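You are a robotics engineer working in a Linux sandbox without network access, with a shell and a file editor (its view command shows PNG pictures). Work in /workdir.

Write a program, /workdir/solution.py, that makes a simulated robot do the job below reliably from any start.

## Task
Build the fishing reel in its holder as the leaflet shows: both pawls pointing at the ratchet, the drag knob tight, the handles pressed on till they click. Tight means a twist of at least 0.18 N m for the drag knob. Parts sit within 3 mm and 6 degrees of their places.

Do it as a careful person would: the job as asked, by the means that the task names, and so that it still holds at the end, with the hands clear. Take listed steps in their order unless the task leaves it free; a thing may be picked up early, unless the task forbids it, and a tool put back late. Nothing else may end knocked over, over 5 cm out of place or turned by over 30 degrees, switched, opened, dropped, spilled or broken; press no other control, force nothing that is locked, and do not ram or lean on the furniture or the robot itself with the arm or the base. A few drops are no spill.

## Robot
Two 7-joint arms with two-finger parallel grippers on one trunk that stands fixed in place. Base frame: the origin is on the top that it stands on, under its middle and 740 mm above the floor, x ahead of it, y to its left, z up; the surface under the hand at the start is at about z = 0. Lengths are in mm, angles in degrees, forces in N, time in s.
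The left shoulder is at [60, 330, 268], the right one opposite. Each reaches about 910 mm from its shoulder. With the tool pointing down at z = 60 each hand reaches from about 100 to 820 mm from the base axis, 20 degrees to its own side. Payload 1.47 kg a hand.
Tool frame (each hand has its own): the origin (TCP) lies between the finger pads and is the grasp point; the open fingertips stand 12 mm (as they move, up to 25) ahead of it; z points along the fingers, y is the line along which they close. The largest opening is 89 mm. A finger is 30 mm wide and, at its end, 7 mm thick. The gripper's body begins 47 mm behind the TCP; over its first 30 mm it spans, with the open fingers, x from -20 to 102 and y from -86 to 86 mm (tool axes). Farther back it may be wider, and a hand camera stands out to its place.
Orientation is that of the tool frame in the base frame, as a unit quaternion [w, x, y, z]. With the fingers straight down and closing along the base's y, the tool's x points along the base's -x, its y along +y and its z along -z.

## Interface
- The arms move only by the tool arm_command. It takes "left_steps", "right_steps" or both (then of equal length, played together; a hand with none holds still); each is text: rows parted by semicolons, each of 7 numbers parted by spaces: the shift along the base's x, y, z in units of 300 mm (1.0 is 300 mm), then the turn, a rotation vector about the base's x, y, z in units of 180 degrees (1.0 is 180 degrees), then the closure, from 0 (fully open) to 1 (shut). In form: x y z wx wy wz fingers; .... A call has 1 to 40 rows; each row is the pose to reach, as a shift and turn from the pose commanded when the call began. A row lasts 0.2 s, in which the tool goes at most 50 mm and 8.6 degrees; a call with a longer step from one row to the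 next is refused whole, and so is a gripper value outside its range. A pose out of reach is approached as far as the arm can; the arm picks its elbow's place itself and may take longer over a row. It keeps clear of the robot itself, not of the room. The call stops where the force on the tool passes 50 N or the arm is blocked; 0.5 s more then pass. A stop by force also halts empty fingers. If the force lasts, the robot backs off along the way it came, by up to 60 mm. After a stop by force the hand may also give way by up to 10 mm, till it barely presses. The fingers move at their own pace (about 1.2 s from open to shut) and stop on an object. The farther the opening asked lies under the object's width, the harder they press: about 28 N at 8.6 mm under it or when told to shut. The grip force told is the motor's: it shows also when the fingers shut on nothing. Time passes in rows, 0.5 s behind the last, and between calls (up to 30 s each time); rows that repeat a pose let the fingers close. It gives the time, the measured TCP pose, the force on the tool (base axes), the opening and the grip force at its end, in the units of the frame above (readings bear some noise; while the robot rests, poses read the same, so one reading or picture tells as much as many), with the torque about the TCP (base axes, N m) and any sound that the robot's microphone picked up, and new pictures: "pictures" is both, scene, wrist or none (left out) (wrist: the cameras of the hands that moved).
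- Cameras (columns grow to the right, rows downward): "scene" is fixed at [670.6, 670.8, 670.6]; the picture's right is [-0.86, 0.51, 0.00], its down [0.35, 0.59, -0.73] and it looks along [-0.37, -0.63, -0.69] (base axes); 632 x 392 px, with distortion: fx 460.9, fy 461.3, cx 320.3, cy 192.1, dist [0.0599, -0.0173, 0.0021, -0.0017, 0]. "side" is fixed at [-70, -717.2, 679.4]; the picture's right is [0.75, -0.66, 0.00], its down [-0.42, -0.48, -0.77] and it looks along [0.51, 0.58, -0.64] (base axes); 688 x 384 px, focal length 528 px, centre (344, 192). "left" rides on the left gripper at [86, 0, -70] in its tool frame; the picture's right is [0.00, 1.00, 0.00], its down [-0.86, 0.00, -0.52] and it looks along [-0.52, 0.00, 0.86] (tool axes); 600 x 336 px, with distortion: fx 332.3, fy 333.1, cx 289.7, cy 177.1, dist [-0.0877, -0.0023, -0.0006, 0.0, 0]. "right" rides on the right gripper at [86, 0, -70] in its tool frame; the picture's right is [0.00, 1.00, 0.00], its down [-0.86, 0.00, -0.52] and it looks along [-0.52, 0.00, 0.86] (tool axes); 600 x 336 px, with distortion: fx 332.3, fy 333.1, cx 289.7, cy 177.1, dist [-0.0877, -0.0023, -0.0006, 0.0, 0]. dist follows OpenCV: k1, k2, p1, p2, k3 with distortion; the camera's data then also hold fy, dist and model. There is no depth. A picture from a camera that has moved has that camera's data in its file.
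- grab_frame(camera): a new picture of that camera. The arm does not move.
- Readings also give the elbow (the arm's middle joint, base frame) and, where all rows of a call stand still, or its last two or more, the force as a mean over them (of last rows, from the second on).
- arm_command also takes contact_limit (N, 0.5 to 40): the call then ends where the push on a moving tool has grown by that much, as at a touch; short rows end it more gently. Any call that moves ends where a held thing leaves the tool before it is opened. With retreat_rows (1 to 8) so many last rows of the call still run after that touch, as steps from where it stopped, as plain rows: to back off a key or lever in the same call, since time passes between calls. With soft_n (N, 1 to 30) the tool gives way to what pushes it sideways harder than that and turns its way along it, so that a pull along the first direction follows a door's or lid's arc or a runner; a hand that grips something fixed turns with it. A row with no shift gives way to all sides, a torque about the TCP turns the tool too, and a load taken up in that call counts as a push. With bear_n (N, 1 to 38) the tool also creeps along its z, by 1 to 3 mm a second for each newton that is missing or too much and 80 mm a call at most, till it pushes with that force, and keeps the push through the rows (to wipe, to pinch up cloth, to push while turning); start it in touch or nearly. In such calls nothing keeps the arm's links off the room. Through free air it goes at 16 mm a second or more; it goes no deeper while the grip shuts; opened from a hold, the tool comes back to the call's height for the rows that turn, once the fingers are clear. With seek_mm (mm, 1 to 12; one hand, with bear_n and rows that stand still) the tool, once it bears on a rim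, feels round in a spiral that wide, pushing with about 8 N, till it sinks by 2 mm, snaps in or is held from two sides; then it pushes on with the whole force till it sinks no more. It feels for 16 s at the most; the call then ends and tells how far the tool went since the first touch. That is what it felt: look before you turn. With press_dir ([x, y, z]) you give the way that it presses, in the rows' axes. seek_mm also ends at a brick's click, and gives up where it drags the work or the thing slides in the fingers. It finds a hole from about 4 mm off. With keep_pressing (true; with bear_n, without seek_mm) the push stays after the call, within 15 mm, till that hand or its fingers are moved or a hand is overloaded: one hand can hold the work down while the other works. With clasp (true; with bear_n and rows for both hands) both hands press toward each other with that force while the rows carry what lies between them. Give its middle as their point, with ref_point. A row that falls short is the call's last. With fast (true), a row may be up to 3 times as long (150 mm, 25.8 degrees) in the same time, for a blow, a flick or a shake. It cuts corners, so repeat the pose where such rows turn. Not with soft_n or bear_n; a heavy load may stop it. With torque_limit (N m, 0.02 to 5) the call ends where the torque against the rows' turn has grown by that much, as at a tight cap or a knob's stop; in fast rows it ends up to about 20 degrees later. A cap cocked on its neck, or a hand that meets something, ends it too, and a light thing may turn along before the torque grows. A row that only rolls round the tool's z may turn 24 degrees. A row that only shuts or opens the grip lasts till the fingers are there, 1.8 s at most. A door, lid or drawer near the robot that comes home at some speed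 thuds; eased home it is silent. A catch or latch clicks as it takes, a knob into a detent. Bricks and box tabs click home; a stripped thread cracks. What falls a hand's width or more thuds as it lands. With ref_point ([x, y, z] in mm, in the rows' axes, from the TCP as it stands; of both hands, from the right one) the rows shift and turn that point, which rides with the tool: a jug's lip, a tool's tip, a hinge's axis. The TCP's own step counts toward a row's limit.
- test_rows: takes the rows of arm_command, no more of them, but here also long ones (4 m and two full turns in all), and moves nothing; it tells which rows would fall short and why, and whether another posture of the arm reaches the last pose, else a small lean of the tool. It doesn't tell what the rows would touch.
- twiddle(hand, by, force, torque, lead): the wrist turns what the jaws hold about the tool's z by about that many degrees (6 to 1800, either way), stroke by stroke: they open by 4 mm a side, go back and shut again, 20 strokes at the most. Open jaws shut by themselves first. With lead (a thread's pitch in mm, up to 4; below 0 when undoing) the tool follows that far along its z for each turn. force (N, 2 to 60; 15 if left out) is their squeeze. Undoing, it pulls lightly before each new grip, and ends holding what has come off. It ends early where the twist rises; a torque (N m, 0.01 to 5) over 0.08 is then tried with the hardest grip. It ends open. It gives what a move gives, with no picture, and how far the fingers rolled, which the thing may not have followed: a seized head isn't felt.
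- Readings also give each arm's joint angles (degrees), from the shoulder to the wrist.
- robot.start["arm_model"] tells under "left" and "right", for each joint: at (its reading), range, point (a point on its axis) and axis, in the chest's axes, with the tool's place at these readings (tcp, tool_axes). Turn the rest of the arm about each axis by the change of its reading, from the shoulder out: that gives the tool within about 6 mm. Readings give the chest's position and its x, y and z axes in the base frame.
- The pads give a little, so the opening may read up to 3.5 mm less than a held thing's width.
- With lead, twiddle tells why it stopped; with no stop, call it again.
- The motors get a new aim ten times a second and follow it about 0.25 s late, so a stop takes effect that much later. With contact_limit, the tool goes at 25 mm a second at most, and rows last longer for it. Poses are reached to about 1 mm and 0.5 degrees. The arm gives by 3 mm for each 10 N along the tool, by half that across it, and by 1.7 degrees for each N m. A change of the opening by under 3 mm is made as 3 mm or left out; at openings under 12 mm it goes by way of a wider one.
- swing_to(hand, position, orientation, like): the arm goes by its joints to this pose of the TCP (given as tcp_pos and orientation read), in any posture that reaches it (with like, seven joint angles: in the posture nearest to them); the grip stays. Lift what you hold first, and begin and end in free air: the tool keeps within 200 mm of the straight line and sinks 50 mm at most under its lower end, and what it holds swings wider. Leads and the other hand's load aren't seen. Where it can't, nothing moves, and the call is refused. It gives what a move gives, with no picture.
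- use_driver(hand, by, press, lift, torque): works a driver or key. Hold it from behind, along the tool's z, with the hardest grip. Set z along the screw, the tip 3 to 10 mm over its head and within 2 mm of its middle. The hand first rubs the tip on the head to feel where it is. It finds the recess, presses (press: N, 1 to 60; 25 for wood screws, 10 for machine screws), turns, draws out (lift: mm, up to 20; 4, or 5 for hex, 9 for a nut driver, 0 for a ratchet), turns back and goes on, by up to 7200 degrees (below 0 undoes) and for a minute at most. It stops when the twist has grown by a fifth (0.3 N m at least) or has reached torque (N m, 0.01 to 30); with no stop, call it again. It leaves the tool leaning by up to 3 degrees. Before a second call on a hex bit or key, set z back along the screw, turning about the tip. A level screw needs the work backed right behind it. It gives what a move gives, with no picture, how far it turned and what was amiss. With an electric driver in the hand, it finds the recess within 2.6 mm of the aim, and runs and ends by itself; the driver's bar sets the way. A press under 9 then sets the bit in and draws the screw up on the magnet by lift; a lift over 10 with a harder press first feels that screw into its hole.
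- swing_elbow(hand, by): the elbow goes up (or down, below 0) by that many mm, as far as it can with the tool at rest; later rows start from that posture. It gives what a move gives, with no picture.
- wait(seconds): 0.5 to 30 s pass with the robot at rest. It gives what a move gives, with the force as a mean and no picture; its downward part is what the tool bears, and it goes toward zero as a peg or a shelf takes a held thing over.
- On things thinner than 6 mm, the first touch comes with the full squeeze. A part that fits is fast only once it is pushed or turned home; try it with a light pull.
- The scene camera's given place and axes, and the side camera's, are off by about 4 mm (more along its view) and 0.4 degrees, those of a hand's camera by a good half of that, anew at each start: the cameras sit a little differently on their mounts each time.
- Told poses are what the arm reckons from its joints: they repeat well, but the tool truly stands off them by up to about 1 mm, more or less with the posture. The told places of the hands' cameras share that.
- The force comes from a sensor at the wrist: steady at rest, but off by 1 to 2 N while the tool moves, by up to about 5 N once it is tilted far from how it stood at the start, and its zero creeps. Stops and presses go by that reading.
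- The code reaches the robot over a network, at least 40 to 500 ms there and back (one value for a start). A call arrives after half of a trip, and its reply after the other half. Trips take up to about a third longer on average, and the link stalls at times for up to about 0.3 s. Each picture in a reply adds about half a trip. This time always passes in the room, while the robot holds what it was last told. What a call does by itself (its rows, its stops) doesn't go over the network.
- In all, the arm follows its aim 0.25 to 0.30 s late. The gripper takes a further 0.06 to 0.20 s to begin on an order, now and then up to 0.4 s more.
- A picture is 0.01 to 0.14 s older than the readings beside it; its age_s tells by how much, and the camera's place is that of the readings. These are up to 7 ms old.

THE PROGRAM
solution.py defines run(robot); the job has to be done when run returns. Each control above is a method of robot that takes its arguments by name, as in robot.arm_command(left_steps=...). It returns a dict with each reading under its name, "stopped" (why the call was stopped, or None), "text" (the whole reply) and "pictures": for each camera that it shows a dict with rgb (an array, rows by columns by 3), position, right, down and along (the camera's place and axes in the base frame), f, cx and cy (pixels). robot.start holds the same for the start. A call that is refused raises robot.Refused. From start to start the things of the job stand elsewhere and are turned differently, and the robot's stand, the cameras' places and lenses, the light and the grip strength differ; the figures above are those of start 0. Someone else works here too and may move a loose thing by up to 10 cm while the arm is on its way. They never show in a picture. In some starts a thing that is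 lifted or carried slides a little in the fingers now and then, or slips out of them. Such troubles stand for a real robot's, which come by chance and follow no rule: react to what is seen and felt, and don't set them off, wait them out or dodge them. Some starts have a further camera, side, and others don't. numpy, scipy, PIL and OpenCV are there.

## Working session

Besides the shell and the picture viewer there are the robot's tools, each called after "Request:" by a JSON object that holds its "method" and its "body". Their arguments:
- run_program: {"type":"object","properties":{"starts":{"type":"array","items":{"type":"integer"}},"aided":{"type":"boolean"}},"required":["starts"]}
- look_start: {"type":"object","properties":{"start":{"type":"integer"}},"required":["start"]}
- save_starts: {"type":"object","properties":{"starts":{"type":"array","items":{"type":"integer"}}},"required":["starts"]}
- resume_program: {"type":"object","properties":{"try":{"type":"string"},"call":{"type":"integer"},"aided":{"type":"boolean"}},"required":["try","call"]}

Start 0 reads:
clock: 0.0
left_tcp_pos: [340.4, 192.8, 342.9]
left_orientation: [0.0, 0.001, 1.0, 0.001]
left_ft_force: [0.0, 0.0, 0.0]
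left_wrist_torque: [0.0, 0.0, 0.0]
left_width: 88.8
left_grip_force: 0.0
left_joint angles: [62.7, -37.0, -25.4, 126.9, -15.1, 87.4, -137.4]
left_elbow: [17.0, 463.0, 531.0]
right_tcp_pos: [388.5, -49.3, 288.6]
right_orientation: [0.0, 0.001, 1.0, 0.0]
right_ft_force: [0.0, 0.0, 0.0]
right_wrist_torque: [0.0, 0.0, 0.0]
right_width: 88.8
right_grip_force: 0.1
right_joint angles: [37.2, -9.0, 3.1, 116.7, 0.5, 72.3, -139.9]
right_elbow: [62.9, -324.0, 565.9]
chest position: [-0.1, 0.0, 267.9]
chest axes: [[1.0, -0.0004, 0.0], [0.0004, 1.0, 0.0], [0.0, 0.0, 1.0]]
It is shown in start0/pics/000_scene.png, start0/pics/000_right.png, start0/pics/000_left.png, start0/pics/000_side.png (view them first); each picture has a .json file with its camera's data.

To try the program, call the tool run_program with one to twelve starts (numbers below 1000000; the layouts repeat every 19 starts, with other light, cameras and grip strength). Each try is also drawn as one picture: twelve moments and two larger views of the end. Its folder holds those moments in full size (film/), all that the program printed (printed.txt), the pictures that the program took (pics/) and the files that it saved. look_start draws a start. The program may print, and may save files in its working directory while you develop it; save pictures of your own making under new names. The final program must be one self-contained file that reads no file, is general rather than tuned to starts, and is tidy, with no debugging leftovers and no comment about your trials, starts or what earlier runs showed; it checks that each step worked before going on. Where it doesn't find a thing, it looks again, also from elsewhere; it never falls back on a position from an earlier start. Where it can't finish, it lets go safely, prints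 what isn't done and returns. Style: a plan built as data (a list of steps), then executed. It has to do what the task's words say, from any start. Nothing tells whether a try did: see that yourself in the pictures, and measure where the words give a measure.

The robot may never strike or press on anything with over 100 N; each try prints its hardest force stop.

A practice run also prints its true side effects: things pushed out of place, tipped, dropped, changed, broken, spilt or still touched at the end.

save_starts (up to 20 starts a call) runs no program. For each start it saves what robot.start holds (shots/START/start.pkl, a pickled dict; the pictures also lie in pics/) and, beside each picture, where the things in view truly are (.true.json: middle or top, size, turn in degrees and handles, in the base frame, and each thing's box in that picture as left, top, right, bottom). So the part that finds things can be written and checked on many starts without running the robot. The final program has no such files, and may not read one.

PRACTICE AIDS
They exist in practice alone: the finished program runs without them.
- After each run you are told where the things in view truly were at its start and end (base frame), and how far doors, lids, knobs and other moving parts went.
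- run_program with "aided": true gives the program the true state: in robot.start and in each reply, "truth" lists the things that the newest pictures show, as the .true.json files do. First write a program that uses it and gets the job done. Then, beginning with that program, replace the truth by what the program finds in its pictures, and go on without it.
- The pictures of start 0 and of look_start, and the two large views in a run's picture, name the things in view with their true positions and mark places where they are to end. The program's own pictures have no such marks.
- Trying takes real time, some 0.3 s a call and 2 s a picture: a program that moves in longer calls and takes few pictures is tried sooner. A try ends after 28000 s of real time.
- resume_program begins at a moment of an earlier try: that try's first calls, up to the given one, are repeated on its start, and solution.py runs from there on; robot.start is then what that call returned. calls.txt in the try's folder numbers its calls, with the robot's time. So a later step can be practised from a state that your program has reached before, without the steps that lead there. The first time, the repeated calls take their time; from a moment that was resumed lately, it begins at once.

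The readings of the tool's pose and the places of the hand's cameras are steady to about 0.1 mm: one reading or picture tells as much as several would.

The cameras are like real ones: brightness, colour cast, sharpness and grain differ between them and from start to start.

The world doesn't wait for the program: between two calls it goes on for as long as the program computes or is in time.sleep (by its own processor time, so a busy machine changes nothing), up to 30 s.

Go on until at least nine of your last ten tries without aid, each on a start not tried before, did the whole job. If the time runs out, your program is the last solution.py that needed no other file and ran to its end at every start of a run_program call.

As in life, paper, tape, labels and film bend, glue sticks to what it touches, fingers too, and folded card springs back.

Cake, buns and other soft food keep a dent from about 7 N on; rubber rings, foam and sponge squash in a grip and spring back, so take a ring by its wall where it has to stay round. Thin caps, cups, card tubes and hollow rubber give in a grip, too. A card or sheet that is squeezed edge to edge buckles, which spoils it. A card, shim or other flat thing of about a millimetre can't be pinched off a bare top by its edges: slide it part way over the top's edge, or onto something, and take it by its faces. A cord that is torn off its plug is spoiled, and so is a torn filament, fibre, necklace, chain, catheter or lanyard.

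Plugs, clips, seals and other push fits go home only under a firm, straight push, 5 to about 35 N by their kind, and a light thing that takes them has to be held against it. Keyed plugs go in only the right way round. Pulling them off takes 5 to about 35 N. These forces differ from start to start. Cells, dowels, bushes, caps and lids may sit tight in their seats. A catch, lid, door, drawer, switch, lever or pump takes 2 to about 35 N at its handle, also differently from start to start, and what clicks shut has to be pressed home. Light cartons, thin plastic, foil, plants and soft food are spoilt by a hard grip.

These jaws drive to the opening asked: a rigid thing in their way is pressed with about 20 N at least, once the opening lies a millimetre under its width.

```bash
cd /workdir; ls -laR . | head -50; for f in start0/pics/*.json; do echo $f; cat $f; echo; done; nproc; free -g; python3 -V; pip list 2>/dev/null
```

```text
.:
total 16
drwxr-xr-x  4 agent agent 4096 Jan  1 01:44 .
drwxr-xr-x 22 root  root  4096 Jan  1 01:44 ..
drwxr-xr-x  2 agent agent 4096 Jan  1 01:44 pics
drwxr-xr-x  3 agent agent 4096 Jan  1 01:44 start0

./pics:
total 8
drwxr-xr-x 2 agent agent 4096 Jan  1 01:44 .
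drwxr-xr-x 4 agent agent 4096 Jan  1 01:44 ..

./start0:
total 12
drwxr-xr-x 3 agent agent 4096 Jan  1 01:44 .
drwxr-xr-x 4 agent agent 4096 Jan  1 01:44 ..
drwxr-xr-x 2 agent agent 4096 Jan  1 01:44 pics

./start0/pics:
total 1328
drwxr-xr-x 2 agent agent   4096 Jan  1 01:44 .
drwxr-xr-x 3 agent agent   4096 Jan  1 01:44 ..
-rw-r--r-- 1 agent agent    266 Jan  1  1970 000_left.json
-rw-r--r-- 1 agent agent 278656 Jan  1  1970 000_left.png
-rw-r--r-- 1 agent agent    268 Jan  1  1970 000_right.json
-rw-r--r-- 1 agent agent 243404 Jan  1  1970 000_right.png
-rw-r--r-- 1 agent agent    271 Jan  1  1970 000_scene.json
-rw-r--r-- 1 agent agent 344091 Jan  1  1970 000_scene.png
-rw-r--r-- 1 agent agent    196 Jan  1  1970 000_side.json
-rw-r--r-- 1 agent agent 456165 Jan  1  1970 000_side.png
start0/pics/000_left.json
{"position": [254.0, 193.3, 413.1], "right": [0.0022, 1.0, 0.0025], "down": [0.8554, -0.0032, 0.518], "along": [0.518, 0.001, -0.8554], "f": 332.3, "cx": 289.7, "cy": 177.1, "fy": 333.1, "dist": [-0.0877, -0.0023, -0.0006, 0.0, 0], "model": "radial", "age_s": 0.023}
start0/pics/000_right.json
{"position": [302.2, -49.4, 358.3], "right": [0.0015, 1.0, 0.001], "down": [0.8559, -0.0018, 0.5171], "along": [0.5171, 0.0001, -0.8559], "f": 332.3, "cx": 289.7, "cy": 177.1, "fy": 333.1, "dist": [-0.0877, -0.0023, -0.0006, 0.0, 0], "model": "radial", "age_s": 0.022}
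start0/pics/000_scene.json
{"position": [670.6, 670.8, 670.6], "right": [-0.8606, 0.5092, 0.0], "down": [0.3498, 0.5913, -0.7266], "along": [-0.37, -0.6254, -0.687], "f": 460.9, "cx": 320.3, "cy": 192.1, "fy": 461.3, "dist": [0.0599, -0.0173, 0.0021, -0.0017, 0], "model": "radial", "age_s": 0.044}
start0/pics/000_side.json
{"position": [-70.0, -717.2, 679.4], "right": [0.7528, -0.6582, 0.0], "down": [-0.4208, -0.4813, -0.7689], "along": [0.5061, 0.5788, -0.6394], "f": 527.5, "cx": 344.0, "cy": 192.0, "age_s": 0.015}
2
               total        used        free      shared  buff/cache   available
Mem:               3           0           3           0           0           3
Swap:              0           0           0
Python 3.13.15
```

View /workdir/start0/pics/000_scene.png

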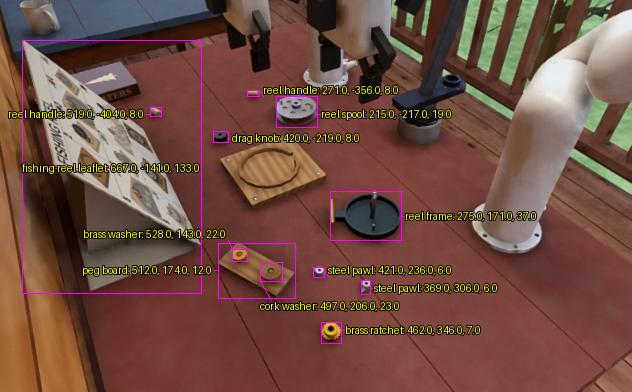

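View /workdir/start0/pics/000_right.png

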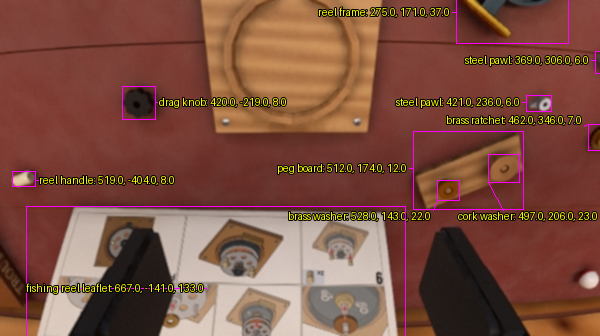

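View /workdir/start0/pics/000_left.png

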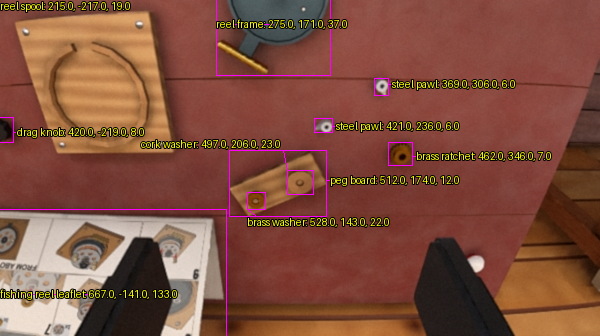

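View /workdir/start0/pics/000_side.png

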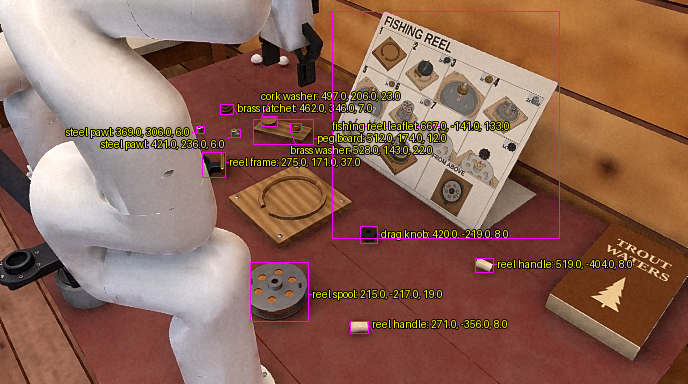

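Request:
{"method": "save_starts", "body": {"starts": [0,1,2,3,4,5,6,7,8,9,10,11,12,13,14,15,16,17,18]}}

```text
shots/0: start.pkl, pics/000_scene.true.json, pics/000_right.true.json, pics/000_left.true.json, pics/000_side.true.json
shots/1: start.pkl, pics/000_scene.true.json, pics/000_right.true.json, pics/000_left.true.json, pics/000_side.true.json
shots/2: start.pkl, pics/000_scene.true.json, pics/000_right.true.json, pics/000_left.true.json, pics/000_side.true.json
shots/3: start.pkl, pics/000_scene.true.json, pics/000_right.true.json, pics/000_left.true.json, pics/000_side.true.json
shots/4: start.pkl, pics/000_scene.true.json, pics/000_right.true.json, pics/000_left.true.json, pics/000_side.true.json
shots/5: start.pkl, pics/000_scene.true.json, pics/000_right.true.json, pics/000_left.true.json, pics/000_side.true.json
shots/6: start.pkl, pics/000_scene.true.json, pics/000_right.true.json, pics/000_left.true.json, pics/000_side.true.json
shots/7: start.pkl, pics/000_scene.true.json, pics/000_right.true.json, pics/000_left.true.json, pics/000_side.true.json
shots/8: start.pkl, pics/000_scene.true.json, pics/000_right.true.json, pics/000_left.true.json, pics/000_side.true.json
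shots/9: start.pkl, pics/000_scene.true.json, pics/000_right.true.json, pics/000_left.true.json, pics/000_side.true.json
shots/10: start.pkl, pics/000_scene.true.json, pics/000_right.true.json, pics/000_left.true.json, pics/000_side.true.json
shots/11: start.pkl, pics/000_scene.true.json, pics/000_right.true.json, pics/000_left.true.json, pics/000_side.true.json
shots/12: start.pkl, pics/000_scene.true.json, pics/000_right.true.json, pics/000_left.true.json, pics/000_side.true.json
shots/13: start.pkl, pics/000_scene.true.json, pics/000_right.true.json, pics/000_left.true.json, pics/000_side.true.json
shots/14: start.pkl, pics/000_scene.true.json, pics/000_right.true.json, pics/000_left.true.json, pics/000_side.true.json
shots/15: start.pkl, pics/000_scene.true.json, pics/000_right.true.json, pics/000_left.true.json, pics/000_side.true.json
shots/16: start.pkl, pics/000_scene.true.json, pics/000_right.true.json, pics/000_left.true.json, pics/000_side.true.json
shots/17: start.pkl, pics/000_scene.true.json, pics/000_right.true.json, pics/000_left.true.json, pics/000_side.true.json
shots/18: start.pkl, pics/000_scene.true.json, pics/000_right.true.json, pics/000_left.true.json, pics/000_side.true.json
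```

```bash
cd /workdir; ls -la shots/0 shots/0/pics; cat shots/0/pics/000_scene.true.json; echo; python3 -c "
import pickle
d=pickle.load(open('shots/0/start.pkl','rb'))
for k,v in d.items():
    if k=='pictures':
        for c,p in v.items(): print(c,{a:(b if a!='rgb' else b.shape) for a,b in p.items()})
    else: print(k,':',v)
"; python3 -c "import cv2,numpy,scipy,PIL;print(cv2.__version__,numpy.__version__,scipy.__version__,PIL.__version__)"; python3 -c "import torch" ; python3 -c "import sklearn"; python3 -c "import matplotlib"; which gcc g++ cc
```

```text
shots/0:
total 2700
drwxr-xr-x  3 agent agent    4096 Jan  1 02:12 .
drwxr-xr-x 21 agent agent    4096 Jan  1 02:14 ..
drwxr-xr-x  2 agent agent    4096 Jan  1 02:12 pics
-rw-r--r--  1 agent agent 2750764 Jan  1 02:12 start.pkl

shots/0/pics:
total 1332
drwxr-xr-x 2 agent agent   4096 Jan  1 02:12 .
drwxr-xr-x 3 agent agent   4096 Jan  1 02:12 ..
-rw-r--r-- 1 agent agent    266 Jan  1  1970 000_left.json
-rw-r--r-- 1 agent agent 277040 Jan  1  1970 000_left.png
-rw-r--r-- 1 agent agent   1971 Jan  1  1970 000_left.true.json
-rw-r--r-- 1 agent agent    268 Jan  1  1970 000_right.json
-rw-r--r-- 1 agent agent 236862 Jan  1  1970 000_right.png
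-rw-r--r-- 1 agent agent   1969 Jan  1  1970 000_right.true.json
-rw-r--r-- 1 agent agent    271 Jan  1  1970 000_scene.json
-rw-r--r-- 1 agent agent 339305 Jan  1  1970 000_scene.png
-rw-r--r-- 1 agent agent   2030 Jan  1  1970 000_scene.true.json
-rw-r--r-- 1 agent agent    196 Jan  1  1970 000_side.json
-rw-r--r-- 1 agent agent 464057 Jan  1  1970 000_side.png
-rw-r--r-- 1 agent agent   2034 Jan  1  1970 000_side.true.json
{"time_s": 0.0, "things": [{"name": "reel frame", "centre": [275.0, 171.0, 37.0], "size": [110.0, 138.0, 73.0], "yaw": 59.0, "tilt": 0, "foot_top_z": [0.0, 73.0], "box": [330, 191, 401, 240]}, {"name": "brass ratchet", "centre": [462.0, 346.0, 7.0], "size": [32.0, 32.0, 13.0], "yaw": -123.0, "tilt": 0, "foot_top_z": [0.0, 13.0], "box": [321, 322, 341, 343]}, {"name": "steel pawl", "centre": [369.0, 306.0, 6.0], "size": [22.0, 14.0, 12.0], "yaw": 28.0, "tilt": 0, "foot_top_z": [0.0, 12.0], "box": [361, 280, 370, 294]}, {"name": "steel pawl", "centre": [421.0, 236.0, 6.0], "size": [22.0, 14.0, 12.0], "yaw": -69.0, "tilt": 0, "foot_top_z": [0.0, 12.0], "box": [313, 267, 324, 277]}, {"name": "cork washer", "centre": [497.0, 206.0, 23.0], "size": [36.0, 36.0, 5.0], "yaw": -63.0, "tilt": 0, "foot_top_z": [20.0, 25.0], "box": [260, 262, 282, 281]}, {"name": "reel spool", "centre": [215.0, -217.0, 19.0], "size": [102.0, 102.0, 37.0], "yaw": -46.0, "tilt": 0, "foot_top_z": [0.0, 37.0], "box": [276, 96, 317, 127]}, {"name": "brass washer", "centre": [528.0, 143.0, 22.0], "size": [26.0, 26.0, 4.0], "yaw": -63.0, "tilt": 0, "foot_top_z": [20.0, 24.0], "box": [232, 249, 247, 261]}, {"name": "drag knob", "centre": [420.0, -219.0, 8.0], "size": [32.0, 32.0, 16.0], "yaw": -32.0, "tilt": 0, "foot_top_z": [0.0, 16.0], "box": [213, 131, 228, 142]}, {"name": "reel handle",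 "centre": [271.0, -356.0, 8.0], "size": [17.0, 17.0, 26.0], "yaw": -37.0, "tilt": 88, "foot_top_z": [-1.0, 17.0], "box": [247, 90, 259, 96]}, {"name": "reel handle", "centre": [519.0, -404.0, 8.0], "size": [17.0, 17.0, 26.0], "yaw": -73.0, "tilt": 88, "foot_top_z": [-1.0, 17.0], "box": [150, 107, 161, 116]}, {"name": "fishing reel leaflet", "centre": [667.0, -141.0, 133.0], "size": [420.0, 193.0, 265.0], "yaw": -91.0, "tilt": 0, "foot_top_z": [0.0, 265.0], "box": [22, 40, 201, 293]}, {"name": "peg board", "centre": [512.0, 174.0, 12.0], "size": [130.0, 56.0, 24.0], "yaw": -63.0, "tilt": 0, "foot_top_z": [0.0, 24.0], "box": [218, 243, 295, 298]}]}
stopped : None
text : clock: 0.0
left_tcp_pos: [340.4, 192.8, 342.9]
left_orientation: [0.0, 0.001, 1.0, 0.001]
left_ft_force: [0.0, 0.0, 0.0]
left_wrist_torque: [0.0, 0.0, 0.0]
left_width: 88.8
left_grip_force: 0.0
left_joint angles: [62.7, -37.0, -25.4, 126.9, -15.1, 87.4, -137.4]
left_elbow: [17.0, 463.0, 531.0]
right_tcp_pos: [388.5, -49.3, 288.6]
right_orientation: [0.0, 0.001, 1.0, 0.0]
right_ft_force: [0.0, 0.0, 0.0]
right_wrist_torque: [0.0, 0.0, 0.0]
right_width: 88.8
right_grip_force: 0.1
right_joint angles: [37.2, -9.0, 3.1, 116.7, 0.5, 72.3, -139.9]
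right_elbow: [62.9, -324.0, 565.9]
chest position: [-0.1, 0.0, 267.9]
chest axes: [[1.0, -0.0004, 0.0], [0.0004, 1.0, 0.0], [0.0, 0.0, 1.0]]
clock : 0.0
left_tcp_pos : [340.4, 192.8, 342.9]
left_orientation : [0.0, 0.001, 1.0, 0.001]
left_ft_force : [0.0, 0.0, 0.0]
left_wrist_torque : [0.0, 0.0, 0.0]
left_width : 88.8
left_grip_force : 0.0
left_joint angles : [62.7, -37.0, -25.4, 126.9, -15.1, 87.4, -137.4]
left_elbow : [17.0, 463.0, 531.0]
right_tcp_pos : [388.5, -49.3, 288.6]
right_orientation : [0.0, 0.001, 1.0, 0.0]
right_ft_force : [0.0, 0.0, 0.0]
right_wrist_torque : [0.0, 0.0, 0.0]
right_width : 88.8
right_grip_force : 0.1
right_joint angles : [37.2, -9.0, 3.1, 116.7, 0.5, 72.3, -139.9]
right_elbow : [62.9, -324.0, 565.9]
chest position : [-0.1, 0.0, 267.9]
chest axes : [[1.0, -0.0004, 0.0], [0.0004, 1.0, 0.0], [0.0, 0.0, 1.0]]
scene {'position': array([670.6, 670.8, 670.6]), 'right': array([-0.8606,  0.5092,  0.    ]), 'down': array([ 0.3498,  0.5913, -0.7266]), 'along': array([-0.37  , -0.6254, -0.687 ]), 'f': 460.9, 'cx': 320.3, 'cy': 192.1, 'fy': 461.3, 'dist': array([ 0.0599, -0.0173,  0.0021, -0.0017,  0.    ]), 'model': 'radial', 'age_s': 0.044, 'rgb': (392, 632, 3)}
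right {'position': array([302.2, -49.4, 358.3]), 'right': array([0.0015, 1.    , 0.001 ]), 'down': array([ 0.8559, -0.0018,  0.5171]), 'along': array([ 5.171e-01,  1.000e-04, -8.559e-01]), 'f': 332.3, 'cx': 289.7, 'cy': 177.1, 'fy': 333.1, 'dist': array([-0.0877, -0.0023, -0.0006,  0.    ,  0.    ]), 'model': 'radial', 'age_s': 0.022, 'rgb': (336, 600, 3)}
left {'position': array([254. , 193.3, 413.1]), 'right': array([0.0022, 1.    , 0.0025]), 'down': array([ 0.8554, -0.0032,  0.518 ]), 'along': array([ 0.518 ,  0.001 , -0.8554]), 'f': 332.3, 'cx': 289.7, 'cy': 177.1, 'fy': 333.1, 'dist': array([-0.0877, -0.0023, -0.0006,  0.    ,  0.    ]), 'model': 'radial', 'age_s': 0.023, 'rgb': (336, 600, 3)}
side {'position': array([ -70. , -717.2,  679.4]), 'right': array([ 0.7528, -0.6582,  0.    ]), 'down': array([-0.4208, -0.4813, -0.7689]), 'along': array([ 0.5061,  0.5788, -0.6394]), 'f': 527.5, 'cx': 344.0, 'cy': 192.0, 'age_s': 0.015, 'rgb': (384, 688, 3)}
arm_model : {'left': {'at': [62.68, -36.99, -25.39, 126.94, -15.06, 87.43, -137.45], 'range': [[-175.0, 175.0], [-116.0, 118.0], [-175.0, 175.0], [-3.0, 181.0], [-175.0, 175.0], [-95.0, 178.0], [-175.0, 175.0]], 'point': [[60.0, 330.0, 0.0], [60.0, 330.0, 0.0], [-20.9, 486.6, 234.1], [16.5, 463.3, 262.6], [284.3, 244.1, 321.8], [284.3, 244.1, 321.8], [340.3, 192.8, 224.8]], 'axis': [[0.0, 0.0, -1.0], [0.8884, 0.459, 0.0], [0.2762, -0.5346, -0.7987], [0.6455, 0.7189, -0.258], [-0.7351, 0.6764, 0.0455], [0.6772, 0.7358, 0.0017], [-0.0007, -0.0016, 1.0]], 'slides': [False, False, False, False, False, False, False], 'tcp': [340.4, 193.0, 75.0], 'tool_axes': [[-1.0, 0.0012, -0.0007], [0.0012, 1.0, 0.0016], [0.0007, 0.0016, -1.0]]}, 'right': {'at': [37.22, -8.96, 3.06, 116.66, 0.53, 72.3, -139.89], 'range': [[-175.0, 175.0], [-116.0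, 118.0], [-175.0, 175.0], [-3.0, 181.0], [-175.0, 175.0], [-95.0, 178.0], [-175.0, 175.0]], 'point': [[60.0, -330.0, 0.0], [60.0, -330.0, 0.0], [23.6, -357.6, 289.5], [63.2, -324.1, 297.6], [330.4, -98.2, 267.3], [330.4, -98.2, 267.3], [388.5, -49.3, 170.2]], 'axis': [[0.0, 0.0, 1.0], [-0.6048, 0.7964, 0.0], [-0.1241, -0.0942, 0.9878], [-0.646, 0.7633, -0.0083], [0.7288, 0.6135, -0.3042], [-0.6438, 0.7652, 0.0005], [-0.0005, 0.0003, -1.0]], 'slides': [False, False, False, False, False, False, False], 'tcp': [388.4, -49.2, 20.4], 'tool_axes': [[-1.0, 0.0005, 0.0005], [0.0005, 1.0, 0.0003], [-0.0005, 0.0003, -1.0]]}}
4.12.0 2.3.5 1.16.1 12.3.0Traceback (most recent call last):
  File "<string>", line 1, in <module>
    import torch
ModuleNotFoundError: No module named 'torch'
Traceback (most recent call last):
  File "<string>", line 1, in <module>
    import sklearn
ModuleNotFoundError: No module named 'sklearn'
Traceback (most recent call last):
  File "<string>", line 1, in <module>
    import matplotlib
ModuleNotFoundError: No module named 'matplotlib'
which: no gcc in (/usr/local/sbin:/usr/local/bin:/usr/sbin:/usr/bin:/sbin:/bin)
which: no g++ in (/usr/local/sbin:/usr/local/bin:/usr/sbin:/usr/bin:/sbin:/bin)
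which: no cc in (/usr/local/sbin:/usr/local/bin:/usr/sbin:/usr/bin:/sbin:/bin)
```

```bash
cd /workdir; mkdir -p dev; cat > dev/mont.py <<'E'
import sys,cv2,numpy as np
def mont(files,cols,out,scale=1.0,labels=None):
    ims=[cv2.imread(f) if isinstance(f,str) else f for f in files]
    ims=[cv2.resize(i,None,fx=scale,fy=scale,interpolation=cv2.INTER_CUBIC if scale>1 else cv2.INTER_AREA) if scale!=1 else i.copy() for i in ims]
    h=max(i.shape[0] for i in ims);w=max(i.shape[1] for i in ims)
    rows=(len(ims)+cols-1)//cols
    o=np.zeros((rows*h,cols*w,3),np.uint8)
    for k,i in enumerate(ims):
        l=labels[k] if labels else (files[k][-28:] if isinstance(files[k],str) else str(k))
        cv2.putText(i,l,(3,12),0,0.42,(0,0,0),3);cv2.putText(i,l,(3,12),0,0.42,(0,255,255),1)
        o[k//cols*h:k//cols*h+i.shape[0],k%cols*w:k%cols*w+i.shape[1]]=i
    cv2.imwrite(out,o)
if __name__=='__main__':
    mont(sys.argv[4:],int(sys.argv[1]),sys.argv[3],float(sys.argv[2]))
E
python3 dev/mont.py 3 1 dev/a.png $(for i in 1 2 3 4 5 6 7 8 9; do echo shots/$i/pics/000_scene.png; done)
python3 dev/mont.py 3 1 dev/b.png $(for i in 10 11 12 13 14 15 16 17 18; do echo shots/$i/pics/000_scene.png; done)
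python3 - <<'E'
import json,pickle,glob
for s in range(19):
    T={}
    for f in glob.glob(f'shots/{s}/pics/*.true.json'):
        for t in json.load(open(f))['things']:
            T[(t['name'],tuple(t['centre']))]=t
    d=pickle.load(open(f'shots/{s}/start.pkl','rb'))
    print(s,d['left_tcp_pos'],d['right_tcp_pos'],d['chest position'],d['scene']['position'],d['scene']['rgb'].shape,d['left']['rgb'].shape,d['left']['f'])
    print('   ','; '.join(f"{k[0].split()[-1] if 'washer' not in k[0] else k[0]} {[int(x) for x in k[1]]} y{int(t['yaw'])}"+(f" t{t['tilt']}" if t['tilt'] else '') for k,t in sorted(T.items())))
E
```

```text
Traceback (most recent call last):
  File "<stdin>", line 8, in <module>
KeyError: 'scene'
```

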